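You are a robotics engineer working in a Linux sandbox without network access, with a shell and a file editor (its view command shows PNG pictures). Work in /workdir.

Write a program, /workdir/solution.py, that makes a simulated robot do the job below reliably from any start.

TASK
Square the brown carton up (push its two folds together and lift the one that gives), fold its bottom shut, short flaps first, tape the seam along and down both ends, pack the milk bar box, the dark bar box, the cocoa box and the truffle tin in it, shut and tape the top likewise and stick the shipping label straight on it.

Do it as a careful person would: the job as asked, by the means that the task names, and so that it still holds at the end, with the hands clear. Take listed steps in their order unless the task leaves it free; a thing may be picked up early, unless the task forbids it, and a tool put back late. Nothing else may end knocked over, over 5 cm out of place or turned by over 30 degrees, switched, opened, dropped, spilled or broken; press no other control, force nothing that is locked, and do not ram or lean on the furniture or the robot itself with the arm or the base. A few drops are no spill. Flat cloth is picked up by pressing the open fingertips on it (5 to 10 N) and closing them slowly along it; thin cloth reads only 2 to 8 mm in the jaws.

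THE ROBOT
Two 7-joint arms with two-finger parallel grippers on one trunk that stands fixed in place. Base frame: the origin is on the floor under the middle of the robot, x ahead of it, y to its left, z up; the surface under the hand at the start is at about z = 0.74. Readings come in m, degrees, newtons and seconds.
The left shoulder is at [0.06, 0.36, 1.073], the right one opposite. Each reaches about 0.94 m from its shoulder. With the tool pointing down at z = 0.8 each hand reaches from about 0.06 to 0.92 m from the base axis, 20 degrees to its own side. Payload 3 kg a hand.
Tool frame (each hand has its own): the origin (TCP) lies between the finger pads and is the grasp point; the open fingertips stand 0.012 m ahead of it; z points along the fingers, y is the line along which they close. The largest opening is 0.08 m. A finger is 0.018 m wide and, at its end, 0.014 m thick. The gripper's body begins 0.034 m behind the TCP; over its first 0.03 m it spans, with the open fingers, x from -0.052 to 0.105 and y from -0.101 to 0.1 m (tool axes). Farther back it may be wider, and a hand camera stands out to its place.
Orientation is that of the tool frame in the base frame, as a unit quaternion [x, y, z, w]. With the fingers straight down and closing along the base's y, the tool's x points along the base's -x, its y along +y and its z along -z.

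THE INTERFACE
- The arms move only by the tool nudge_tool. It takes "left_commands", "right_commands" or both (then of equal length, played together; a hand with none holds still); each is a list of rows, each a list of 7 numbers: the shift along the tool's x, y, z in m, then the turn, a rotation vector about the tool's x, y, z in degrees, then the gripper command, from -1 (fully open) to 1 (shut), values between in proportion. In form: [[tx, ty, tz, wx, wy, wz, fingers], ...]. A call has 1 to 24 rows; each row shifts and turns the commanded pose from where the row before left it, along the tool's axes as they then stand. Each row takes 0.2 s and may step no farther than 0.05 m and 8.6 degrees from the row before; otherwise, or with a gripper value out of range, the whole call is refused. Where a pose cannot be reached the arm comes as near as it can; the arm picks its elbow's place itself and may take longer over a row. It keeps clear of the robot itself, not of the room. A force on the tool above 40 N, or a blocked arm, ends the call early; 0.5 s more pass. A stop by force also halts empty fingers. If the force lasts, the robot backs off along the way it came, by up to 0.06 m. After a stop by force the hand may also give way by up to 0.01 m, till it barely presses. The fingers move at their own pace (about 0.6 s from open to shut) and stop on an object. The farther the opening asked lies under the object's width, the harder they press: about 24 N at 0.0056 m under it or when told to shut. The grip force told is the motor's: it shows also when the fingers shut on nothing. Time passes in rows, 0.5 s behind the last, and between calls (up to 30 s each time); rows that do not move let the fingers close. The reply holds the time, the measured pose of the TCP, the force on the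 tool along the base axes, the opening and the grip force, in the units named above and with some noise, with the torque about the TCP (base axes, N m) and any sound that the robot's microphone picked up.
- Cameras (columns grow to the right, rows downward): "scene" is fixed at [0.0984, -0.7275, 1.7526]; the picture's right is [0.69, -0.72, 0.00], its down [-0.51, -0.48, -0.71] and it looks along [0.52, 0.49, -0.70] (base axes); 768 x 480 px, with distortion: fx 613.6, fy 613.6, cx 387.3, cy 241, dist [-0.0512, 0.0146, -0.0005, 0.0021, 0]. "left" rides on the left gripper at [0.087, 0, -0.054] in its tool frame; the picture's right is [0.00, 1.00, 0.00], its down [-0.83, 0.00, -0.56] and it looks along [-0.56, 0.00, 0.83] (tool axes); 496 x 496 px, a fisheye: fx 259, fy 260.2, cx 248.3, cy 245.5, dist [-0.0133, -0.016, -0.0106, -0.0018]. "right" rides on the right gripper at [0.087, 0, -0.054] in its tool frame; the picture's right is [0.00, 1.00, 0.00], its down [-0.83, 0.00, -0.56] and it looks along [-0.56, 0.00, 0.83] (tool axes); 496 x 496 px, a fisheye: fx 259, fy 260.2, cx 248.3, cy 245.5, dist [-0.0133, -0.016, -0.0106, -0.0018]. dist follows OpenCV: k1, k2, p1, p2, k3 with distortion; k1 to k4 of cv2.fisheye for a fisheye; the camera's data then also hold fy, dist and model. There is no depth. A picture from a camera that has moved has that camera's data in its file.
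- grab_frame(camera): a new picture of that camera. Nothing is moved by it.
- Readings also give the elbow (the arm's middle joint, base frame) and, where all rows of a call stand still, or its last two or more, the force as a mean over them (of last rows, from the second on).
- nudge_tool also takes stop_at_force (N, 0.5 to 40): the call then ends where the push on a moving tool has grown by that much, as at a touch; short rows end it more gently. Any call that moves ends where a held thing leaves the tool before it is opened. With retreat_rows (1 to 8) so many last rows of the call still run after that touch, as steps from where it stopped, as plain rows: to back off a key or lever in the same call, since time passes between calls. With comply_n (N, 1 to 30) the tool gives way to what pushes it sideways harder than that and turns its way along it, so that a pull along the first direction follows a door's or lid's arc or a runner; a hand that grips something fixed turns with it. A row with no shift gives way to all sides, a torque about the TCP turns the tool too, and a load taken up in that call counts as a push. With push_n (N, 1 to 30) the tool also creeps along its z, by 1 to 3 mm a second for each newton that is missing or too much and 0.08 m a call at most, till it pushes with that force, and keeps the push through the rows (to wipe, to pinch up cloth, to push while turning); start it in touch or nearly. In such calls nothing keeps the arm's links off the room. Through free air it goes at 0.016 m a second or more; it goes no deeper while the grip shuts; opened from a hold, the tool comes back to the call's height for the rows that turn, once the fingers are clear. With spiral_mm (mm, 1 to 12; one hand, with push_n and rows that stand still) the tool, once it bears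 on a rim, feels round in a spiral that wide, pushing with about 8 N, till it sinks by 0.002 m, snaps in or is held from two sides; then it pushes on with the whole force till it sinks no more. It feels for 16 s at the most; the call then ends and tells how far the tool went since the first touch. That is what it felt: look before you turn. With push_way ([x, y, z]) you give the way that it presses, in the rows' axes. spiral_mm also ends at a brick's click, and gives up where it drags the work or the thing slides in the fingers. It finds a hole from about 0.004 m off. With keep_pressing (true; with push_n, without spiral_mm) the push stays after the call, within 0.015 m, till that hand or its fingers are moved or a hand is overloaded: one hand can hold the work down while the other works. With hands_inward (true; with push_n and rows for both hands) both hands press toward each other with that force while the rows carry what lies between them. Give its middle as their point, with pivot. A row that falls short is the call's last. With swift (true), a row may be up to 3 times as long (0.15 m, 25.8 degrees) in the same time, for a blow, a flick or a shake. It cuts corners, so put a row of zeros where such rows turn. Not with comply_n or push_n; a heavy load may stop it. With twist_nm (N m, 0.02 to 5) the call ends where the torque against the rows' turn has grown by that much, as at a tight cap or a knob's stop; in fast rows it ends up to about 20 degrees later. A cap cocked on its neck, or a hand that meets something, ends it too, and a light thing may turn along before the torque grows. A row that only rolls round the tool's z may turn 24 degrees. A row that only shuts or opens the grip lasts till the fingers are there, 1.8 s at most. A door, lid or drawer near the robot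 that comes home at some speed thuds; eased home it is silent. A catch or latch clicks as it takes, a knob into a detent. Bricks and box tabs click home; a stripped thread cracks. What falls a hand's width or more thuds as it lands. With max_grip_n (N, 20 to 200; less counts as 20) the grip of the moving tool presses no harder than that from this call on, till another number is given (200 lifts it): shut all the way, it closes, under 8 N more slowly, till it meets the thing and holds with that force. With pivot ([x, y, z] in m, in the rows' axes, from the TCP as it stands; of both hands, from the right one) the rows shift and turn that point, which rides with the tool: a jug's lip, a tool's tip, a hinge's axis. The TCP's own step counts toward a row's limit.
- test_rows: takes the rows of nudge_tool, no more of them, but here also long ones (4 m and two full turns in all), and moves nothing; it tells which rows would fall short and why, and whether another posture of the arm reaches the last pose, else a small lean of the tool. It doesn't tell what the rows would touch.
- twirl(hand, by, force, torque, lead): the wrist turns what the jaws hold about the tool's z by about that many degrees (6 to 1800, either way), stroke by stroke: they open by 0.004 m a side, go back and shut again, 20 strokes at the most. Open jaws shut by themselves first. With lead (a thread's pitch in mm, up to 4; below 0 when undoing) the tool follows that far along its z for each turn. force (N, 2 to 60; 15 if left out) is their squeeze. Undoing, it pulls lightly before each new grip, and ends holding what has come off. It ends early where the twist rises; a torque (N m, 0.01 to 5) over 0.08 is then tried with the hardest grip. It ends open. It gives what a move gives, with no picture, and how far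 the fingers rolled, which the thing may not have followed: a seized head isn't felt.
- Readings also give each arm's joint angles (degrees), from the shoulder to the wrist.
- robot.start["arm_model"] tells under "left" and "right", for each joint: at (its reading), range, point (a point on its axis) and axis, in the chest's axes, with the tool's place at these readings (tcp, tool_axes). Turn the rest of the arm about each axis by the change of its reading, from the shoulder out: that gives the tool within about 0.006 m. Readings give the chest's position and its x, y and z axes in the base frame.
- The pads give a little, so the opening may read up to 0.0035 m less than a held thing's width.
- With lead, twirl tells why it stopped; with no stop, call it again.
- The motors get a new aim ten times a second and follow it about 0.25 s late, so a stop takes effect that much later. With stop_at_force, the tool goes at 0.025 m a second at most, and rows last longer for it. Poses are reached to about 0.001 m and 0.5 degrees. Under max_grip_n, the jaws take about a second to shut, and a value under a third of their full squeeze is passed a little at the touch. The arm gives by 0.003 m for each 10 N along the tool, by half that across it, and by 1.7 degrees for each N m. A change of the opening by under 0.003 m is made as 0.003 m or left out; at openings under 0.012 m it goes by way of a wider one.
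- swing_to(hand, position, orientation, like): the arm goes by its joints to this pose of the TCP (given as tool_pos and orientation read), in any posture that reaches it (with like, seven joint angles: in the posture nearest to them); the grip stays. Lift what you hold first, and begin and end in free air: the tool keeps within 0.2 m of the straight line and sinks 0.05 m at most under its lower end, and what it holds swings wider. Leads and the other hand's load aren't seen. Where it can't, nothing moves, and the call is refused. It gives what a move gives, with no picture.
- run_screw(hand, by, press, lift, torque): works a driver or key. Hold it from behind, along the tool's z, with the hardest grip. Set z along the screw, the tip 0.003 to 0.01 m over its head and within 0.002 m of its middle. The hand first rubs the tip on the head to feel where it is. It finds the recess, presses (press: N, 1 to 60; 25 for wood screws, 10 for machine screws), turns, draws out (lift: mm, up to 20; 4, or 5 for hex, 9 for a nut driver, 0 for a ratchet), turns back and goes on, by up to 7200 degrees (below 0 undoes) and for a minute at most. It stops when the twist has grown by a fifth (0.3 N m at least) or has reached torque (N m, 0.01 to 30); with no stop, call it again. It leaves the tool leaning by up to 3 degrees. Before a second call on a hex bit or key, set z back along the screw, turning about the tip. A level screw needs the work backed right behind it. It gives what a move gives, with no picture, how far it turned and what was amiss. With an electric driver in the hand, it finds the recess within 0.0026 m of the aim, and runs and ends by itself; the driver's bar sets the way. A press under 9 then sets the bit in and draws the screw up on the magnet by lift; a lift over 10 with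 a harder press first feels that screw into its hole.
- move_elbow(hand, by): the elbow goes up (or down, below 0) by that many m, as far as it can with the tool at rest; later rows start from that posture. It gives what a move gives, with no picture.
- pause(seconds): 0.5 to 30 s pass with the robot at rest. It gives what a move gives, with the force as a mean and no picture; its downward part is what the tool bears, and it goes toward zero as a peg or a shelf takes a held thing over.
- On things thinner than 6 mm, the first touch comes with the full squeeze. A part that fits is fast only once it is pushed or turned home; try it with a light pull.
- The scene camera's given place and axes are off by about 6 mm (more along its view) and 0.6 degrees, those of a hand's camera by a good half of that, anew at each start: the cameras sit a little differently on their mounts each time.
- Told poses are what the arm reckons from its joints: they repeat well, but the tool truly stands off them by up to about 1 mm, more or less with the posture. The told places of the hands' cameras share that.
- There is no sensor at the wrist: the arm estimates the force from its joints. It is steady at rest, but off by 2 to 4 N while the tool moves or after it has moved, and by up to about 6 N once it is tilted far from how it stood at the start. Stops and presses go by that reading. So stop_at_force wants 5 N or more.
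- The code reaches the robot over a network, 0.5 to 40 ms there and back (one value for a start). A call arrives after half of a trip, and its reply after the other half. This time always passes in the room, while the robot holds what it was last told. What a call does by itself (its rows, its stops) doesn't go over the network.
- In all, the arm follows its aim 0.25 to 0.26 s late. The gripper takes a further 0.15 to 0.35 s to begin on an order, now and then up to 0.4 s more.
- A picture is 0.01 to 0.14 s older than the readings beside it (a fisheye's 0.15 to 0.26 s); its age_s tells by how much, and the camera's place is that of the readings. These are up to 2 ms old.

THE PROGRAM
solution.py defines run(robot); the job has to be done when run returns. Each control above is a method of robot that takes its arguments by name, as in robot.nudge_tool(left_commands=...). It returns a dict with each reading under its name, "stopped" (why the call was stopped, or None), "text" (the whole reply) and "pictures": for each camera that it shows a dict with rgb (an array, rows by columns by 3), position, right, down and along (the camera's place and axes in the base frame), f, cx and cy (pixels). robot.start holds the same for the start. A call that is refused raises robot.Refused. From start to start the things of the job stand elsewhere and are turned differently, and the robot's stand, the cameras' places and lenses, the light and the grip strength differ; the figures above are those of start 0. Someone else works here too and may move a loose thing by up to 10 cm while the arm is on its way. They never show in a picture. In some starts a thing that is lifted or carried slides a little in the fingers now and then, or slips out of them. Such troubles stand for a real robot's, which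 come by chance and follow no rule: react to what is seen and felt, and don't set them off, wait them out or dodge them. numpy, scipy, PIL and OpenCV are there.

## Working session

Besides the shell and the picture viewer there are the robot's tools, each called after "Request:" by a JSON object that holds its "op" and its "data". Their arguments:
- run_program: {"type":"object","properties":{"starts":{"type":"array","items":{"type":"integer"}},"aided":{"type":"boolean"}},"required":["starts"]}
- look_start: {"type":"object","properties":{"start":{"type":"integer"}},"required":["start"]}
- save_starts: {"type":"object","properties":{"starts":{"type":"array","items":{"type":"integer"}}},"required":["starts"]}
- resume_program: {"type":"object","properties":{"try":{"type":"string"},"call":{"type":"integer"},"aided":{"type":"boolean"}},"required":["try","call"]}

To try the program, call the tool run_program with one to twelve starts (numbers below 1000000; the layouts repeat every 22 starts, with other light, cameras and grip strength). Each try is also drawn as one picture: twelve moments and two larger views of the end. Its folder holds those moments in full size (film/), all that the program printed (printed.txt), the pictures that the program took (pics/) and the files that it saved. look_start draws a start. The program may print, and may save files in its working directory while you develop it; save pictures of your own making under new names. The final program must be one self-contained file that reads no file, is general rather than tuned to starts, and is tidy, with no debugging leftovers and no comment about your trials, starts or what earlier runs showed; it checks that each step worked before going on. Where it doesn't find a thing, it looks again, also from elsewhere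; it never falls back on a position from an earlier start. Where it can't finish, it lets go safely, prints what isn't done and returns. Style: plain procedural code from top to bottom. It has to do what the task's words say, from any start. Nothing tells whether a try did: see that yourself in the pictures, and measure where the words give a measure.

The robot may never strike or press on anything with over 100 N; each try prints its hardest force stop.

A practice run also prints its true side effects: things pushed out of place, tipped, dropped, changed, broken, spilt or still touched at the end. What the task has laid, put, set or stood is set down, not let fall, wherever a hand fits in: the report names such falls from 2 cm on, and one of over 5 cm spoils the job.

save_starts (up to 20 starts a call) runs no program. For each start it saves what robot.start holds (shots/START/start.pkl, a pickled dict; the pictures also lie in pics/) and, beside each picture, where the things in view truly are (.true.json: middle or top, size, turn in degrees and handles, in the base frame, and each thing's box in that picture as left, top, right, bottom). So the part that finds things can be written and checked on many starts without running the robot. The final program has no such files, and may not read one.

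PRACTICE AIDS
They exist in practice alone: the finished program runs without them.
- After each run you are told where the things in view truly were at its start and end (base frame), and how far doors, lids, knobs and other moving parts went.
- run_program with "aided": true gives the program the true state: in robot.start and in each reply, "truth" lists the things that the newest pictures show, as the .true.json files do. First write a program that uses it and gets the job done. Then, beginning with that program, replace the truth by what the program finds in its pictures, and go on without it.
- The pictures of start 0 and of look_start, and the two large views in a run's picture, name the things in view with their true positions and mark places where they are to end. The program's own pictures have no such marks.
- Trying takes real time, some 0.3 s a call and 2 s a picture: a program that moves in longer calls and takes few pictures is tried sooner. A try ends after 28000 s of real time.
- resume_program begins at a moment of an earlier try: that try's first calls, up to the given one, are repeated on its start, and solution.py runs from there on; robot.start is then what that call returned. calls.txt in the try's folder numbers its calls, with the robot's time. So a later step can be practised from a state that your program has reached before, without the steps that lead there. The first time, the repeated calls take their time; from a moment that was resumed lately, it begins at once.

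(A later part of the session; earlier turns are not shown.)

```bash
cd /workdir; cat src/core.py
```

```text
"""Erect a flat carton, tape its bottom, pack four goods, tape its top and label it."""
import math
import re

import cv2
import numpy as np
from scipy.optimize import least_squares
from scipy.spatial.transform import Rotation

X, Y, Z = np.eye(3)
HANDS = ('left', 'right')
TABLE = 0.74
S = {}  # what is known of the robot and of the things on the table


class Trouble(Exception):
    """A step did not go as planned."""


# ---------------------------------------------------------------- poses: (place, axes)

def vec(*a):
    return np.array(a, float)


def unit(v):
    return v / np.linalg.norm(v, axis=-1, keepdims=True)


def sin(deg):
    return math.sin(math.radians(deg))


def cos(deg):
    return math.cos(math.radians(deg))


def rot(axis, deg):
    K = np.array([[0, -axis[2], axis[1]], [axis[2], 0, -axis[0]], [-axis[1], axis[0], 0]])
    return np.eye(3) + sin(deg) * K + (1 - cos(deg)) * K @ K


def turn_between(A, B):
    """Rotation vector in degrees, in A's axes, that turns A into B."""
    return np.degrees(Rotation.from_matrix(A.T @ B).as_rotvec())


def axes(z, y):
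    z = unit(z)
    y = unit(y - z * (y @ z))
    return np.column_stack([np.cross(y, z), y, z])


def on(frame, pose):
    return frame[0] + frame[1] @ pose[0], frame[1] @ pose[1]


def shifted(pose, by):
    return pose[0] + by, pose[1]


def backed(pose, by):
    return shifted(pose, -by * pose[1][:, 2])


def at_height(pose, z):
    return vec(pose[0][0], pose[0][1], z), pose[1]


def upright(place, z=TABLE):
    """The frame of a thing at place = (x, y, yaw)."""
    return vec(place[0], place[1], z), rot(Z, place[2])


def blend(a, b, k):
    turn = Rotation.from_rotvec(np.radians(turn_between(a[1], b[1])) * k).as_matrix()
    return a[0] + (b[0] - a[0]) * k, a[1] @ turn


def span(a, b, step):
    return np.linspace(a, b, math.ceil(abs(b - a) / step) + 1)


# ---------------------------------------------------------------- the arms' kinematics

def forward(hand, q):
    """The tool's pose, and the joints' points and axes, at the joint angles q."""
    model = S['model'][hand]
    R, t, points, lines = np.eye(3), S['chest'], [], []
    for angle, point, axis in zip(q - model['at'], model['point'], unit(model['axis'])):
        points.append(R @ point + t)
        lines.append(R @ axis)
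        turn = rot(axis, angle)
        t, R = t + R @ (point - turn @ point), R @ turn
    return (R @ model['tcp'] + t, R @ model['tool_axes'].T), np.array(points), np.array(lines)


def solve(hand, pose, seed):
    """Joint angles near the seed that reach the pose with room to spare, or None."""
    low, high = S['model'][hand]['range'].T + vec(5, 5, 5, 22, 5, 5, 12) * vec(1, -1)[:, None]
    high[3] += 16
    q = np.clip(seed, low, high)
    for _ in range(40):
        (p, R), points, lines = forward(hand, q)
        miss = np.r_[pose[0] - p, 0.3 * Rotation.from_matrix(pose[1] @ R.T).as_rotvec()]
        if np.linalg.norm(miss) < 5e-4:
            return q
        J = np.vstack([np.cross(lines, p - points).T, 0.3 * lines.T])
        for _ in range(2):
            dq = np.degrees(J.T @ np.linalg.solve(J @ J.T + 2e-4 * np.eye(6), miss))
            J = J * ~((dq < 0) & (q <= low) | (dq > 0) & (q >= high))
        q = np.clip(q + dq * min(1, 20 / (np.abs(dq).max() + 1e-9)), low, high)
    return None


def posture(hand, pose):
    """The most natural joint angles for a hand that points roughly down, or None."""
    reach = pose[0] - S['chest'] - S['model'][hand]['point'][0]
    bearing = math.degrees(math.atan2(reach[1], reach[0]))
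    roll = math.degrees(math.atan2(-pose[1][1, 0], -pose[1][0, 0])) - bearing
    roll = (roll + 225) % 360 - 225
    return solve(hand, pose, vec(-bearing, 30, 0, 100, 0, 55, roll))


# ---------------------------------------------------------------- moving

def call(name, **arguments):
    """Use one of the robot's controls and note what it tells."""
    try:
        reply = getattr(S['robot'], name)(**arguments)
    except S['robot'].Refused as refusal:
        raise Trouble('%s was refused: %s' % (name, refusal))
    note(reply)
    return reply


def note(reply):
    S['heard'] += ' '.join(re.findall(r'heard:.*', reply['text']))
    if 'left_tool_pos' in reply:
        S['reply'] = reply
        for hand in HANDS:
            S['at'][hand] = vec(*reply[hand + '_tool_pos']), Rotation.from_quat(reply[hand + '_orientation']).as_matrix()
    log_reply(reply)  # DEV


def reading(hand, name):
    return np.array(S['reply']['%s_%s' % (hand, name)])


def go(left=None, right=None, step=0.045, turn=8.0, touch=None):
    """Lead the hands through their lists of poses, in step with each other.

    With touch (N) the move ends at such a contact; the result tells whether it ran to its end."""
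    ways = {hand: [S['aim'][hand]] + list(way) for hand, way in zip(HANDS, (left, right)) if way}
    stations = []
    for leg in zip(*[zip(way, way[1:]) for way in ways.values()]):
        count = max(max(np.linalg.norm(b[0] - a[0]) / step, np.linalg.norm(turn_between(a[1], b[1])) / turn) for a, b in leg)
        count = max(1, math.ceil(count - 1e-6))
        stations += [{hand: blend(a, b, (i + 1) / count) for hand, (a, b) in zip(ways, leg)} for i in range(count)]
    while stations:
        rows = {}
        for hand in ways:
            poses = [S['aim'][hand]] + [station[hand] for station in stations[:24]]
            jaws = float(np.clip(1 - S['jaws'][hand] / 0.04, -1, 1))
            rows[hand + '_commands'] = [[*map(float, a[1].T @ (b[0] - a[0])), *map(float, turn_between(a[1], b[1])), jaws]
                                        for a, b in zip(poses, poses[1:])]
        reply = call('nudge_tool', **rows, **({'stop_at_force': touch} if touch else {}))
        short = re.search(r'out of reach.*?row (\d+)', reply['text'])
        if not reply['stopped'] and not short:
            S['aim'].update(stations[:24][-1])
            stations = stations[24:]
            continue
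        S['aim'].update({hand: S['at'][hand] for hand in ways})
        if reply['stopped']:
            if touch and not short:
                return False
            raise Trouble('a move was stopped: %s' % reply['stopped'])
        row = int(short.group(1))
        if max(np.linalg.norm(stations[row - 1][hand][0] - S['at'][hand][0]) for hand in ways) > 0.012:
            raise Trouble('a pose is out of reach')
        rest = {hand: [station[hand] for station in stations[row:]] for hand in ways}
        return go(**rest, step=step, turn=turn, touch=touch) if stations[row:] else True
    return True


def go_one(hand, *way, **options):
    return go(**{hand: way}, **options)


def go_both(*pairs, **options):
    return go([pair[0] for pair in pairs], [pair[1] for pair in pairs], **options)


def set_jaws(**openings):
    """Open or shut the named hands' jaws where they stand."""
    S['jaws'].update(openings)
    go(**{hand: [S['aim'][hand]] * 4 for hand in openings})


def travel(hand, pose, like=None):
    """Go straight through free air to a pose, turning the way round that the wrist allows."""
    goal = posture(hand, pose) if like is None else solve(hand, pose, vec(*like))
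    if goal is None:
        raise Trouble('the %s arm cannot reach a pose' % hand)
    q, p = reading(hand, 'joint angles'), S['aim'][hand][0]
    shares = np.linspace(0, 1, 2 + int(np.abs(goal - q).max() / 20))[1:-1]
    go_one(hand, *[(p + (pose[0] - p) * k, forward(hand, q + (goal - q) * k)[0][1]) for k in shares], pose)
    if np.abs(goal - reading(hand, 'joint angles')).max() > 25:
        reply = call('swing_to', hand=hand, position=pose[0].tolist(), like=goal.tolist(),
                     orientation=Rotation.from_matrix(pose[1]).as_quat().tolist())
        if reply['stopped']:
            S['aim'][hand] = S['at'][hand]
            raise Trouble('a swing was stopped: %s' % reply['stopped'])


def camera_pose(target, bearing, tilt, distance):
    """The tool's pose that has its camera look at the target along a bearing, tilted up from straight down."""
    level = rot(Z, bearing)
    along = level @ vec(sin(tilt), 0, -cos(tilt))
    R = axes(along, level @ Y) @ axes(vec(-0.56, 0, 0.83), Y).T
    return target - along * distance - R @ vec(0.087, 0, -0.054), R
```

```bash
cd /workdir; sed -n 1,420p src/job.py
```

```text
# ---------------------------------------------------------------- the carton
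# Its frame lies amid the walls: x along the long walls away from the robot, y to the left, z toward
# the flaps that are worked on. A flap's angle is 0 when it goes on straight from its wall, 90 when shut.

FLAT_PLACE = vec(0.655, -0.215, 0)
LYING_PLACE = vec(0.68, -0.22, 30)
STANDING_PLACE = vec(0.67, -0.215, -45)
SHUT_PLACE = vec(0.685, -0.2, -18)
TURNED_PLACE = vec(0.65, -0.19, -5)
PACK_PLACE = vec(0.635, -0.16, -25)
CLEAR_HEIGHT = 0.1


def box_frame(place=None, raised=0.0):
    box = S['box']
    return upright(box['place'] if place is None else place, TABLE + (0.053 if box['floored'] else 0.126) + raised)


def lying_frame(place, a):
    R = rot(Z, place[2]) @ np.column_stack([-Y, Z, -X])
    return vec(place[0], place[1], TABLE) + R @ vec(0.075 * cos(a), 0.0036 + 0.075 * sin(a), 0), R


def hinge(side):
    """The middle of the hinge of the flap on the wall whose outward normal is side."""
    return side * 0.112 + Z * 0.047 if side[0] else side * 0.0767 + Z * 0.051


def watch_pose(hand, target):
    return camera_pose(target, -45 if hand == 'left' else 45, 42, 0.45)


def rise(*hands):
    """Take the hands straight up, above the carton."""
    top = TABLE + S['ceiling'] + 0.06
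    go(**{hand: [at_height(S['aim'][hand], max(top, S['aim'][hand][0][2]))] for hand in hands})


def watch(target):
    """Both hands withdraw and look at the target from their own sides."""
    rise(*HANDS)
    S['jaws'].update(left=0.08, right=0.08)
    for hand in HANDS:
        travel(hand, watch_pose(hand, target))
    return [picture(hand) for hand in HANDS]


def look_at_box(**expected):
    S['box'].update(expected)
    S['box'] = find_box(watch(box_frame()[0]), S['box'])


def approach(pair, opening):
    """Both hands go above their poses."""
    top = TABLE + S['ceiling'] + 0.04
    S['jaws'].update(left=opening, right=opening)
    for hand, pose in reversed(list(zip(HANDS, pair))):
        travel(hand, at_height(pose, max(top, pose[0][2])))


# ---------------------------------------------------------------- squaring the carton up

def place_flat():
    """Slide the flat carton, under the right hand's fingertips, to where both hands reach its folds."""
    def press(place, height):
        return on(upright(place), (vec(0, -0.075, 0.012 + height), axes(-Z, Y)))

    for _ in range(5):
        flat = find_flat(watch(vec(0.7, -0.27, TABLE + 0.05)))
        log('flat', flat)  # DEV
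        miss = np.abs(flat - FLAT_PLACE)
        if miss[:2].max() < 0.01 and miss[2] < 4:
            return flat
        travel('right', press(flat, 0.12))
        go_one('right', press(flat, 0.025))
        go_one('right', press(flat, 0.0), touch=6)
        height = S['at']['right'][0][2] - TABLE - 0.012 - 0.003
        go_one('right', press(flat, height), press(FLAT_PLACE, height), step=0.01, turn=2)
    raise Trouble('the flat carton could not be slid into place')


def fold_poses(place, a, rock=0.0, apart=0.0, below=0.012, raised=0.0):
    """Fingers against the two folds of the lying carton, opened to the angle a and rocked on its corner."""
    board = 0.0036
    corner = vec(-0.11, board * max(cos(rock), cos(a - rock) if rock > 17 else 0))
    left = corner + 0.22 * vec(cos(rock), sin(rock))
    right = corner + 0.15 * vec(-cos(a - rock), sin(a - rock))
    out = board * max(sin(a - rock), sin(rock)) + apart + 0.009
    frame = upright(place, TABLE + raised)
    return [on(frame, (vec(0, left[0] + out, left[1] - board + 0.013), axes(-Z, X))),
            on(frame, (vec(0, right[0] - out, max(0.001, right[1] - below) + 0.012), axes(-Z, -X)))]


def open_flat(flat, squeeze):
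    """Push the two folds together, lift the one that gives and open the carton past square."""
    def popping(a):
        left, right = fold_poses(flat, a, apart=-np.interp(a, [8, 26], [squeeze, 0.002]), below=0.007)
        return shifted(left, -0.0007 * Z), right

    def low(apart):
        left, right = fold_poses(flat, 0, apart=apart)
        return shifted(left, -0.0007 * Z), shifted(right, 0.001 * Z)

    above = fold_poses(flat, 0, apart=0.012, raised=0.1)
    approach(above, 0.08)
    go_both(fold_poses(flat, 0, apart=0.012, raised=0.01))
    go_both(low(0.012), low(0), step=0.003)
    go_both(popping(2), step=0.002)
    go_both(*[popping(a) for a in span(2, 26, 1.1)])
    S['ceiling'] = 0.27
    go_both(*[fold_poses(flat, a, max(0, a - 47), -0.001) for a in span(26, 96, 3)])
    go_both(*[fold_poses(flat + (LYING_PLACE - flat) * k, 96, 49, -0.001, raised=0.003) for k in span(0, 1, 0.1)])
    go_both(*[fold_poses(LYING_PLACE, a, max(0, a - 49), -0.001) for a in span(96, 45, 3)])
    go_both(fold_poses(LYING_PLACE, 40, apart=0.015))
    S['ceiling'] = 0.14


def flap_pinch(side, a, along, camera, lean=0, bend=0):
    """Jaws on the rim of the left (side 1) or right (-1) long flap, bent outward by bend."""
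    B = rot(X, -side * bend)
    root = vec(side * 0.075 * cos(a) + along, side * 0.075 * sin(a), 0.051)
    return root + B @ vec(0, side * 0.0018, 0.063), B @ rot(Y, camera * lean) @ axes(-Z, -camera * Y)


def check_pinch(*hands):
    for hand in hands:
        if not 0.0012 < reading(hand, 'finger_gap') < 0.007:
            raise Trouble('the %s jaws missed the flap' % hand)


def stand_up(place, a):
    """Take the lying carton by its upper bottom flap and stand it on its top flaps."""
    start, end = lying_frame(place, a), upright(STANDING_PLACE, TABLE + 0.126)
    pinch = flap_pinch(1, a, -0.075 * cos(a), -1)
    entry = on(start, (pinch[0], rot(X, -12) @ pinch[1]))
    S['jaws']['right'] = 0.05
    travel('right', shifted(backed(entry, 0.07), 0.2 * Z), like=(-37, 27, 18, 151, 129, 82, -93))
    go_one('right', backed(entry, 0.06), entry, step=0.02)
    set_jaws(right=0)
    check_pinch('right')
    S['ceiling'] = 0.26
    way = []
    for k in span(0, 1, 0.067)[1:]:
        R = rot(Z, (STANDING_PLACE[2] + 90 - place[2]) * k) @ rot(start[1][:, 0], -90 * k) @ start[1]
        height = 0.127 * sin(90 * k) + (0.075 * sin(a) + 0.004) * cos(90 * k) + 0.012
        way.append(on(at_height((start[0] + (end[0] - start[0]) * k, R), TABLE + height), pinch))
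    go_one('right', *way)
    check_pinch('right')
    go_one('right', on(end, pinch), step=0.003)
    set_jaws(right=0.03)
    S['box'] = {'place': STANDING_PLACE, 'a': a + 9, 'floored': False, 'flaps': vec(0, 0, 0, 0)}


def long_pinches(frame, a, bends=(0, 0)):
    return [on(frame, flap_pinch(side, a, -side * 0.075, -side, 22, bend)) for side, bend in zip((1, -1), bends)]


def pinch_long_flaps():
    pair = long_pinches(box_frame(), S['box']['a'], -S['box']['flaps'][2:])
    approach([backed(pose, 0.05) for pose in pair], 0.04)
    go_both([backed(pose, 0.05) for pose in pair])
    go_both(pair, step=0.02)
    set_jaws(left=0, right=0)
    check_pinch(*HANDS)


def slide_by_flaps(place, a, bends=(0, 0), raised=0.0):
    start = S['box']['place']
    go_both(*[long_pinches(box_frame(start + (place - start) * k, raised), a, bends) for k in span(0, 1, 0.1)],
            long_pinches(box_frame(place), a, bends))
    S['box']['place'] = place


def splay_long_flaps(bends):
    """Bend the pinched flaps outward, so that they stay out of the way, and let go of them."""
    frame, a = box_frame(), S['box']['a']
    start, rest = -S['box']['flaps'][2:], 0.556 * (bends - 10)
    go_both(*[long_pinches(frame, a, start + (bends - start) * k) for k in span(0, 1, 0.08)])
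    go_both(*[long_pinches(frame, a, bends + (rest - bends) * k) for k in span(0, 1, 0.2)])
    S['box']['flaps'][2:] = -rest
    release_flaps()


def release_flaps():
    set_jaws(left=0.04, right=0.04)
    go_both([backed(S['aim'][hand], 0.05) for hand in HANDS])


def set_square():
    """Fold the walls past square, so that they spring back to it, and bring the carton to where it is shut."""
    pinch_long_flaps()
    frame = box_frame(raised=0.004)
    go_both(*[long_pinches(frame, a) for a in span(S['box']['a'], 135, 3)])
    call('pause', seconds=5)
    go_both(*[long_pinches(frame, a) for a in span(135, 89, 4)])
    S['box']['a'] = 89
    slide_by_flaps(SHUT_PLACE, 89, raised=0.004)
    check_pinch(*HANDS)
    splay_long_flaps(vec(62, 62))


# ---------------------------------------------------------------- folding the flaps

def flap_push(side, angle, lean, radius, out=0.0):
    """Fingers, leaning outward, against the outer face of a flap; while it hangs out farther, against its rim."""
    along, normal = cos(angle) * Z - sin(angle) * side, cos(angle) * side + sin(angle) * Z
    z, x = -cos(lean) * Z - sin(lean) * side, cos(lean) * side - sin(lean) * Z
    if angle + lean < 0:
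        tip = hinge(side) + 0.075 * along + 0.0018 * normal + 0.009 * x + (0.075 - radius) * z
    else:
        tip = hinge(side) + radius * along + normal * (0.0018 + 0.009 * abs(x @ normal))
    return on(box_frame(), (tip - 0.012 * z + out * side, axes(z, np.cross(z, x))))


def fold_short_flaps():
    """Both hands crease the short flaps well past shut, so that they stay low."""
    def pair(angle, out=0.0):
        radius = np.interp(angle, [30, 130], [0.06, 0.044])
        return [flap_push(-X, angle, np.interp(angle, [-20, 20], [10, 22]), radius, out), flap_push(X, angle, 0, radius, out)]

    start = min(S['box']['flaps'][:2].min(), -5)
    approach(pair(start, 0.012), 0.05)
    go_both(pair(start, 0.012), step=0.02)
    go_both(*[pair(angle) for angle in span(start, 135, 5)])
    go_both(*[pair(angle) for angle in span(135, 55, 10)])
    look_at_box(flaps=np.r_[65, 65, S['box']['flaps'][2:]])


def fold_long_flaps():
    """The right hand holds the short flaps down while the left folds its long flap; then the right folds its own."""
    def push(side, angle, out=0.0):
        return flap_push(side, angle, np.interp(angle, [-10, 70], [10, 30]), np.interp(angle, [45, 120], [0.058, 0.03]), out)

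    def hold(height):
        return on(box_frame(), (vec(0, -0.05, height + 0.012), axes(-Z, -X)))

    left, right = np.minimum(S['box']['flaps'][2:], -10)
    approach([push(Y, left, 0.015), hold(0.14)], 0.06)
    S['jaws']['right'] = 0.08
    go_both([push(Y, left, 0.015), hold(0.09)], step=0.02)
    go_one('right', hold(0.044), step=0.01)
    go_one('left', *[push(Y, angle) for angle in span(left, 90, 5)], shifted(push(Y, 90), -0.002 * Z))
    above = at_height(push(-Y, right, 0.025), hold(0.14)[0][2])
    go_one('right', hold(0.14), above, push(-Y, right, 0.025), step=0.03)
    go_one('right', *[push(-Y, angle) for angle in span(right, 90, 5)])
    call('pause', seconds=2)
    go_both(*[(push(Y, angle), push(-Y, angle)) for angle in span(90, 20, 10)])
    look_at_box(flaps=vec(75, 75, 48, 48))


# ---------------------------------------------------------------- taping
# The gun's frame: x toward its nose, y toward the roll's side, z along the roller's axle.

GUN_GRASP = vec(-0.037, -0.016, 0.002), axes(vec(sin(16), 0, -cos(16)), Y)
GUN_POSTURE = (-10, 32, 9, 93, 85, 61, 46)
CORNER = 0.012 * math.pi / 2
SEAM = 0.2272


def gun_grasp(place):
    return on(upright(place, TABLE + 0.029), GUN_GRASP)


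def take_gun():
    S['jaws']['right'] = 0.06
    for _ in range(4):
        grasp = gun_grasp(S['gun'])
        travel('right', at_height(backed(grasp, 0.12), max(S['aim']['right'][0][2], TABLE + 0.15)))
        go_one('right', backed(grasp, 0.12), backed(grasp, 0.05))
        seen = find_gun([picture('right')], S['gun'])
        moved, S['gun'] = np.abs(seen - S['gun']), seen
        if moved[:2].max() < 0.008 and moved[2] < 4:
            grasp = gun_grasp(seen)
            if go_one('right', backed(grasp, 0.04), grasp, touch=10):
                set_jaws(right=0)
                log('gun grip', dev('right'))  # DEV
                if 0.017 < reading('right', 'finger_gap') < 0.026:
                    go_one('right', shifted(grasp, 0.03 * Z), step=0.01)
                    go_one('right', shifted(grasp, 0.15 * Z), step=0.02)
                    return
                set_jaws(right=0.06)
        go_one('right', backed(S['aim']['right'], 0.06))
    raise Trouble('the tape gun could not be taken')


def lay_gun(place):
    grasp = gun_grasp(place)
    travel('right', shifted(grasp, 0.25 * Z))
    go_one('right', shifted(grasp, 0.025 * Z), step=0.03)
    go_one('right', shifted(grasp, -0.001 * Z), step=0.004)
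    set_jaws(right=0.06)
    go_one('right', backed(grasp, 0.1))
    S['gun'] = place


def roller_pose(run, slope, press):
    """The hand's pose with the roller pressed on the seam, run from the far top edge, the nose down by slope."""
    radius = 0.012 - press
    far, near = np.clip(run / CORNER, 0, 1) * 90, np.clip((run - CORNER - SEAM) / CORNER, 0, 1) * 90
    along = np.clip(run - CORNER, 0, SEAM)
    down = max(-run, run - 2 * CORNER - SEAM, 0)
    roller = vec(SEAM / 2 - along + radius * cos(far + near), 0, 0.0528 - down + radius * sin(far + near))
    R = rot(Y, slope) @ rot(X, 90)
    return on(on(box_frame(), (roller - R @ vec(0.1415, -0.0505, 0), R)), GUN_GRASP)


def roll_on(start, end, slope, press, most, more):
    """Roll over a stretch, and again with more press until the tape is heard to run; returns that press."""
    S['heard'] = ''
    go_one('right', roller_pose(start, slope, press), roller_pose(end, slope, press), step=0.004)
    while 'rip' not in S['heard']:
        press += more
        if press > most:
            raise Trouble('the tape does not stick')
        go_one('right', roller_pose(start, slope, press), roller_pose(end, slope, press), step=0.003)
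    log('  roll %.3f press %.4f' % (end, press), dev('right', box_frame()[1]), 'snap' in S['heard'])  # DEV
    return press


def tape_seam():
    """The left hand holds the flaps shut while the right runs the gun up the far wall, along the seam and down."""
    frame = box_frame()

    def end_hold(height):
        return on(frame, (vec(-0.08, 0, height) + rot(Y, -25) @ vec(0, 0, 0.0158), rot(Y, -25) @ axes(-Z, Y)))

    def side_hold(height, out=0.055):
        R = rot(X, -35) @ axes(-Z, X)
        return on(frame, (vec(-0.03, out, height + 0.005) - 0.012 * R[:, 2], R))

    take_gun()
    ready = roller_pose(-0.055, 78, -0.025)
    aside = shifted(ready, frame[1] @ vec(-0.03, -0.2, 0.04))
    go_one('right', at_height(S['aim']['right'], TABLE + 0.27))
    travel('right', aside, like=GUN_POSTURE)
    S['jaws']['left'] = 0.06
    travel('left', end_hold(0.15))
    go_one('left', end_hold(0.11))
    go_one('left', end_hold(0.052), step=0.008)
    S['jaws']['left'] = 0.03
    go_one('left', end_hold(0.052), end_hold(0.047), step=0.001)
    log('hold', dev('left'))  # DEV
    go_one('right', shifted(ready, frame[1] @ vec(0, -0.1, 0)), ready, step=0.03)
    picture('right'); picture('scene'); log(tflaps(), TRUTH.get('red tape gun'), on(S['at']['right'], (-GUN_GRASP[1].T @ GUN_GRASP[0], np.eye(3)))[0])  # DEV
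    press = 0.006
    for middle in (-0.0525, -0.0315, -0.0105):
        press = roll_on(middle - 0.005, middle + 0.005, 78, press, 0.03, 0.003)
    go_one('right', *[roller_pose(run, 78, -0.001) for run in span(-0.004, CORNER + 0.002, 0.003)], step=0.004)
    press = 0.001
    marks = CORNER + np.linspace(0, SEAM, 12)
    for i, (start, end) in enumerate(zip(marks, marks[1:])):
        press = roll_on(start + 0.005, end - 0.005, 70, press, 0.012, 0.0015)
        if i == 3:
            go_one('left', end_hold(0.075), step=0.01)
            S['jaws']['left'] = 0.06
            go_one('left', shifted(end_hold(0.08), 0.1 * frame[1][:, 1]), side_hold(0.08, 0.09), side_hold(0.06))
            go_one('left', side_hold(0.049), step=0.004)
            log('side hold', dev('left'))  # DEV
    edge = CORNER + SEAM
    go_one('right', *[roller_pose(edge - 0.004, slope, -0.002) for slope in span(70, 6, 4)])
    go_one('right', *[roller_pose(run, 6, -0.002) for run in span(edge, edge + CORNER + 0.003, 0.003)])
    press = 0.002
    for middle in edge + CORNER + vec(0.0105, 0.0315, 0.0525):
        press = roll_on(middle - 0.005, middle + 0.005, 6, press, 0.02, 0.002)
    picture('left'); picture('right')  # DEV
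    end = edge + CORNER + 0.058
    S['heard'] = ''
    for slope in span(30, 58, 4):
        go_one('right', roller_pose(end, slope, 0.003), turn=4)
        if 'snap' in S['heard']:
            break
    log('cut', slope, S['heard'])  # DEV
    away = roller_pose(end, slope, -0.02)
    go_one('right', away, shifted(away, 0.08 * Z), step=0.02)
    go_one('left', side_hold(0.07), step=0.01)
    rise('left')
    travel('left', watch_pose('left', frame[0]))
    go_one('right', shifted(roller_pose(edge, 70, -0.06), frame[1] @ vec(0.05, -0.2, 0)))
    lay_gun(S['gun'])
    look_at_box(flaps=vec(90, 90, 90, 90))


# ---------------------------------------------------------------- turning the carton over

def turn_over():
    """Clamp the long walls between both hands' fingertips and roll the carton onto its taped bottom."""
    start = S['box']['place']

    def clamp(angle, press=0.004, lift=0.02, tilt=None):
        place = start + (TURNED_PLACE - start) * angle / 180
        height = 0.1136 * sin(angle) + max(0.126 * cos(angle), -0.053 * cos(angle)) + lift
        frame = on(upright(place, TABLE + height), (np.zeros(3), rot(Y, angle)))
        tilt = np.interp(angle, [20, 160], [10, -10]) if tilt is None else tilt
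        pair = []
        for side in (1, -1):
            z, x = -side * cos(tilt) * Y - sin(tilt) * Z, side * sin(tilt) * Y - cos(tilt) * Z
            edge = 0.009 * np.sign(tilt)
            tip = vec(0, side * (0.0785 - press), edge - 0.008) + edge * x
            pair.append(on(frame, (tip - 0.012 * z, axes(z, np.cross(z, x)))))
        return pair

    wide = clamp(0, -0.03, 0)
    S['jaws'].update(left=0.08, right=0.08)
    for hand, pose, like in zip(HANDS, wide, ((18, 60, 13, 66, 61, 68, -119), (-9, 22, 2, 128, 89, 61, -147))):
        travel(hand, shifted(backed(pose, 0.02), 0.2 * Z), like=like)
    go_both(wide)
    go_both(clamp(0, lift=0), step=0.004)
    log('clamp', dev('left'), dev('right'))  # DEV
    go_both(clamp(0), step=0.005)
    go_both(*[clamp(angle) for angle in span(0, 180, 4.5)])
    go_both(*[clamp(180, tilt=tilt) for tilt in span(-10, -25, 2)])
    go_both(clamp(180, lift=0.001, tilt=-25), step=0.004)
    go_both(clamp(180, -0.02, 0.001, -25), step=0.005)
    go_both([backed(S['aim'][hand], 0.04) for hand in HANDS])
    S['ceiling'] = 0.19
    look_at_box(place=TURNED_PLACE, floored=True, flaps=vec(0, 0, 0, 0))
```

```bash
cd /workdir; sed -n 420,800p src/job.py
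```

```text
def open_top():
    """Bring the carton to where the left hand can fill it and bend its top flaps outward."""
    def pair(angle):
        poses = []
        for side, lean in ((-X, np.interp(angle, [0, 40], [0, 15])), (X, 0)):
            tip = hinge(side) + 0.055 * (cos(angle) * Z + sin(angle) * side) + 0.002 * (sin(angle) * Z - cos(angle) * side)
            z = -cos(lean) * Z - sin(lean) * side
            poses.append(on(box_frame(), (tip - 0.009 * side - 0.012 * z, axes(z, np.cross(z, side)))))
        return poses

    pinch_long_flaps()
    slide_by_flaps(PACK_PLACE, S['box']['a'])
    splay_long_flaps(vec(62, 80))
    look_at_box()
    approach(pair(-10), 0.05)
    go_both(pair(-10), step=0.02)
    go_both(*[pair(angle) for angle in span(-10, 90, 6)])
    go_both(*[pair(angle) for angle in span(90, 30, 10)])
    look_at_box(flaps=np.r_[-44, -44, S['box']['flaps'][2:]])


# ---------------------------------------------------------------- the goods

GOODS = ('milk bar box', 'dark bar box', 'cocoa box', 'truffle tin')
# How each is packed: the grasp's pitch and place on it, then its place, droop and roll in the carton.
PACKING = {'milk bar box': (29, -0.021, 0.034, vec(0.061, -0.016, 0.0072), 13, 18),
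           'dark bar box': (29, -0.021, 0.034, vec(-0.061, -0.016, 0.0072), 13, -18),
           'cocoa box': (34, -0.031, 0.034, vec(0, -0.011, 0.0036), 24, 0),
           'truffle tin': (20, 0.0, 0.031, vec(0, -0.007, 0.0396), 0, 0)}


def half_size(name):
    return vec(0.0285, 0.0285, 0.0185) if 'tin' in name else vec(0.045, 0.026, 0.018)


def block(low, high, pitch=0.012):
    """Points all over the faces of a block."""
    grid = np.stack(np.meshgrid(*[span(a, b, pitch) for a, b in zip(low, high)]), -1).reshape(-1, 3)
    return grid[((grid == low) | (grid == high)).any(1)]


def hand_points(opening):
    parts = [block((-0.02, -0.101, -0.1), (0.02, 0.101, -0.034), 0.02), block((-0.052, -0.016, -0.078), (-0.028, 0.016, -0.042)),
             block((0.069, -0.013, -0.082), (0.105, 0.013, -0.048)), block((-0.045, -0.045, -0.2), (0.045, 0.045, -0.107), 0.03)]
    for z in span(-0.034, 0.012, 0.008):
        out = opening / 2 + np.interp(z, [-0.02, -0.006, 0.012], [0.026, 0.017, 0.014])
        parts.append([(x, side * y, z) for x in (-0.01, 0.01) for y in (opening / 2, out) for side in (1, -1)])
    return np.vstack(parts)


def clearance(points, solids):
    """The least distance of the points from the solids, each a frame with half sizes."""
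    least = 1.0
    for (p, R), half in solids:
        over = np.abs((points - p) @ R) - half
        least = min(least, (np.linalg.norm(np.maximum(over, 0), axis=1) + np.minimum(over.max(1), 0)).min())
    return least


def solids_near(name, goods, carton):
    """What the hand has to keep clear of at a good: the other goods, the feeder and the open carton."""
    solids = [(upright(place, TABLE + 0.018), half_size(other)) for other, place in goods.items() if other != name]
    label = upright(S['label'])
    solids += [(shifted(label, label[1] @ vec(0.026, 0, 0.0375)), vec(0.06, 0.06, 0.0375)),
               (shifted(label, 0.07 * Z), vec(0.06, 0.04, 0.008))]
    if carton is not None:
        frame = upright(carton)
        solids += [(shifted(frame, 0.053 * Z), vec(0.114, 0.079, 0.053)),
                   (shifted(frame, 0.138 * Z), vec(0.112, 0.116, 0.034)), (shifted(frame, 0.13 * Z), vec(0.168, 0.076, 0.03))]
    return solids


def grasp_on(pitch, along, height, roll=0, yaw=0):
    return on((np.zeros(3), rot(Z, yaw)), (vec(along, 0, height), rot(X, roll) @ rot(Y, -pitch) @ np.diag([1.0, -1, -1])))


def grasp_yaws(name):
    return range(0, 360, 20 if 'tin' in name else 180)


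def packing_grasps(name):
    return [grasp_on(*PACKING[name][:3], yaw=yaw) for yaw in grasp_yaws(name)]


def moving_grasps(name):
    return [grasp_on(pitch, along, height, roll, yaw) for height, roll in ((0.027, 0), (0.034, 0), (0.034, 9), (0.034, -9))
            for pitch in (0, 25) for along in ((0,) if 'tin' in name else (0, -0.02, 0.02)) for yaw in grasp_yaws(name)]


def grasp_room(name, pose, solids):
    points = hand_points(2 * half_size(name)[1] + 0.016) @ pose[1].T + pose[0]
    return clearance(np.vstack([points, points + 0.04 * Z, points + 0.09 * Z]), solids)


def best_grasp(name, place, grasps, solids):
    """The first grasp with ample room, else the one with the most, that the left arm reaches; or None."""
    poses = [on(upright(place), grasp) for grasp in grasps]
    rooms = [min(grasp_room(name, pose, solids), 0.012) for pose in poses]
    for i in sorted(range(len(grasps)), key=lambda i: -rooms[i]):
        if rooms[i] > 0.003 and all(posture('left', shifted(poses[i], up * Z)) is not None for up in (0, 0.22)):
            return grasps[i]
    return None


def outline(name, place):
    half = half_size(name)
    frame = upright(place)
    return block((-half[0], -half[1], 0.017), (half[0], half[1], 0.019)) @ frame[1].T + frame[0]


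def lies_well(name, goods, carton):
    """Is this good out of the way of the work on the carton, and can it be taken for packing?"""
    return (outline(name, goods[name])[:, 1].min() > 0.0
            and best_grasp(name, goods[name], packing_grasps(name), solids_near(name, goods, carton)) is not None)


def free_place(name, grasp, present):
    """The nearest place where this good, held by this grasp, can be set down and lies well."""
    goods, (near, left) = S['goods'], S['edges']
    solids = solids_near(name, goods, present)
    flat = [] if present is not None else [(on(upright(S['flat']), (vec(0, -0.075, 0.018), np.eye(3))), vec(0.127, 0.185, 0.02))]
    others = [other for other in goods if other != name and lies_well(other, goods, PACK_PLACE)]
    places = [vec(x, y, goods[name][2] + yaw) for x in span(near + 0.04, 0.86, 0.025) for y in span(0.06, left - 0.04, 0.025)
              for yaw in range(-150, 181, 30)]
    for place in sorted(places, key=lambda p: np.linalg.norm(p[:2] - goods[name][:2]) + 4e-4 * abs(p[2] - goods[name][2])):
        rim, pose, after = outline(name, place), on(upright(place), grasp), {**goods, name: place}
        if (rim[:, 0].min() > near + 0.01 and rim[:, 1].max() < left - 0.01 and clearance(rim, solids + flat) > 0.02
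                and grasp_room(name, pose, solids) > 0.005 and lies_well(name, after, PACK_PLACE)
                and best_grasp(name, place, [grasp], solids) is not None
                and all(lies_well(other, after, PACK_PLACE) for other in others)):
            return place
    return None


def take_good(name, grasp):
    """Take a good off the table; False if it is not where it was, or is not caught."""
    width = 2 * half_size(name)[1]
    pose = on(upright(S['goods'][name]), grasp)
    S['jaws']['left'] = width + 0.016
    travel('left', at_height(pose, TABLE + S['ceiling'] + 0.06))
    go_one('left', shifted(pose, 0.04 * Z), step=0.03)
    seen = find_good([picture('left')], name, S['goods'][name])
    moved, S['goods'][name] = np.abs(seen - S['goods'][name]), seen
    if moved[:2].max() < 0.006 and moved[2] < 6:
        pose = on(upright(seen), grasp)
        if go_one('left', shifted(pose, 0.03 * Z), pose, touch=8):
            set_jaws(left=0)
            if abs(reading('left', 'finger_gap') - width) < 0.004:
                return True
            set_jaws(left=width + 0.016)
    rise('left')
    return False


def move_good(name, present=None):
    """Set a good down where it lies well; False if there is no way to do so now."""
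    grasp = best_grasp(name, S['goods'][name], moving_grasps(name), solids_near(name, S['goods'], present))
    place = None if grasp is None else free_place(name, grasp, present)
    log('move', name, S['goods'][name], '->', place)  # DEV
    if place is None:
        return False
    if take_good(name, grasp):
        pose = on(upright(place), grasp)
        rise('left')
        travel('left', at_height(pose, S['aim']['left'][0][2]))
        go_one('left', shifted(pose, 0.012 * Z), step=0.03)
        go_one('left', shifted(pose, -0.001 * Z), touch=8)
        set_jaws(left=2 * half_size(name)[1] + 0.014)
        S['goods'][name] = place
        rise('left')
    look_at_goods()
    return True


def goods_view():
    travel('left', camera_pose(vec(0.71, 0.12, TABLE), 0, 22, 0.4))
    return picture('left')


def look_at_goods():
    views = [goods_view()]
    S['goods'] = {name: find_good(views, name, place) for name, place in S['goods'].items()}


def make_room():
    """Move the goods that lie where the carton is worked on, or too near to be taken beside it."""
    for _ in range(10):
        astray = [name for name in GOODS if not lies_well(name, S['goods'], PACK_PLACE)]
        if not any(move_good(name) for name in astray):
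            break
    log('astray', astray)  # DEV


def pack(name):
    pitch, along, height, spot, droop, roll = PACKING[name]
    for _ in range(5):
        look_at_goods()
        grasp = best_grasp(name, S['goods'][name], packing_grasps(name), solids_near(name, S['goods'], S['box']['place']))
        if grasp is None:
            if not move_good(name, S['box']['place']):
                break
        elif take_good(name, grasp):
            R = rot(Z, -90) @ rot(Y, droop) @ rot(X, roll)
            lowest = half_size(name)[0] * sin(droop) + half_size(name)[1] * abs(sin(roll)) * cos(droop)
            pose = on(on(box_frame(), (spot + (lowest - 0.053) * Z, R)), grasp_on(pitch, along, height))
            inward = box_frame()[1] @ vec(-spot[0], 0, 0)
            rise('left')
            above = at_height(shifted(pose, 0.4 * inward), S['aim']['left'][0][2])
            travel('left', above)
            entry = shifted(pose, 0.1 * inward + 0.04 * Z)
            go_one('left', entry, shifted(pose, 0.01 * Z), step=0.02)
            ok = go_one('left', shifted(pose, -0.001 * Z), touch=6)
            picture('left'); log('placed', name, ok, dev('left'), TRUTH[name]['centre'], TRUTH[name]['tilt'], tflaps())  # DEV
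            set_jaws(left=2 * half_size(name)[1] + 0.01)
            go_one('left', entry, above, step=0.03)
            del S['goods'][name]
            picture('left'); log('   ', TRUTH[name]['centre'], TRUTH[name]['tilt'])  # DEV
            look_at_box()
            return
    raise Trouble('the %s could not be packed' % name)


# ---------------------------------------------------------------- the job

def survey():
    views = {hand: [] for hand in HANDS}
    for hand, side in zip(HANDS, (1, -1)):
        go_one(hand, at_height(S['aim'][hand], max(1.05, S['aim'][hand][0][2])))
    for hand, side, target in (('right', -1, vec(0.76, -0.42, TABLE)), ('left', 1, vec(0.74, 0.1, TABLE))):
        for bearing, tilt in ((50, 30), (-55, 45), (0, 48), (0, 15)):
            travel(hand, camera_pose(target, side * bearing, tilt, 0.42))
            views[hand].append(picture(hand))
    calibrate(views)
    S['edges'] = find_edges(views['left'][-1])
    S['flat'] = find_flat(views['right'])
    S['gun'] = S['gun_home'] = find_gun(views['right'])
    S['label'] = find_label(views['left'])
    S['goods'] = {name: find_good(views['left'], name) for name in GOODS}


def square_up():
    open_flat(place_flat(), 0.0165)
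    place, a = find_lying(watch(vec(*LYING_PLACE[:2], TABLE + 0.05) - 0.05 * Y), (LYING_PLACE, 41))
    log('lying', place, a)  # DEV
    stand_up(place, a)
    look_at_box()
    set_square()
    look_at_box()


def bring_back():
    pinch_long_flaps()
    slide_by_flaps(SHUT_PLACE, S['box']['a'], -S['box']['flaps'][2:])
    release_flaps()
    look_at_box()


STEPS = [survey, make_room, square_up, fold_short_flaps, fold_long_flaps, tape_seam, turn_over, open_top,
         *[(lambda name=name: pack(name)) for name in GOODS], bring_back, fold_short_flaps, fold_long_flaps, tape_seam]


def run(robot):
    S.update(robot=robot, at={}, heard='', ceiling=0.08, chest=vec(*robot.start['chest position']), jaws=dict(left=0.08, right=0.08))
    S['model'] = {hand: {key: np.array(value) for key, value in (robot.start.get('arm_model') or MODEL)[hand].items()} for hand in HANDS}
    note(robot.start)
    S['aim'] = dict(S['at'])
    dev_run(STEPS)
```

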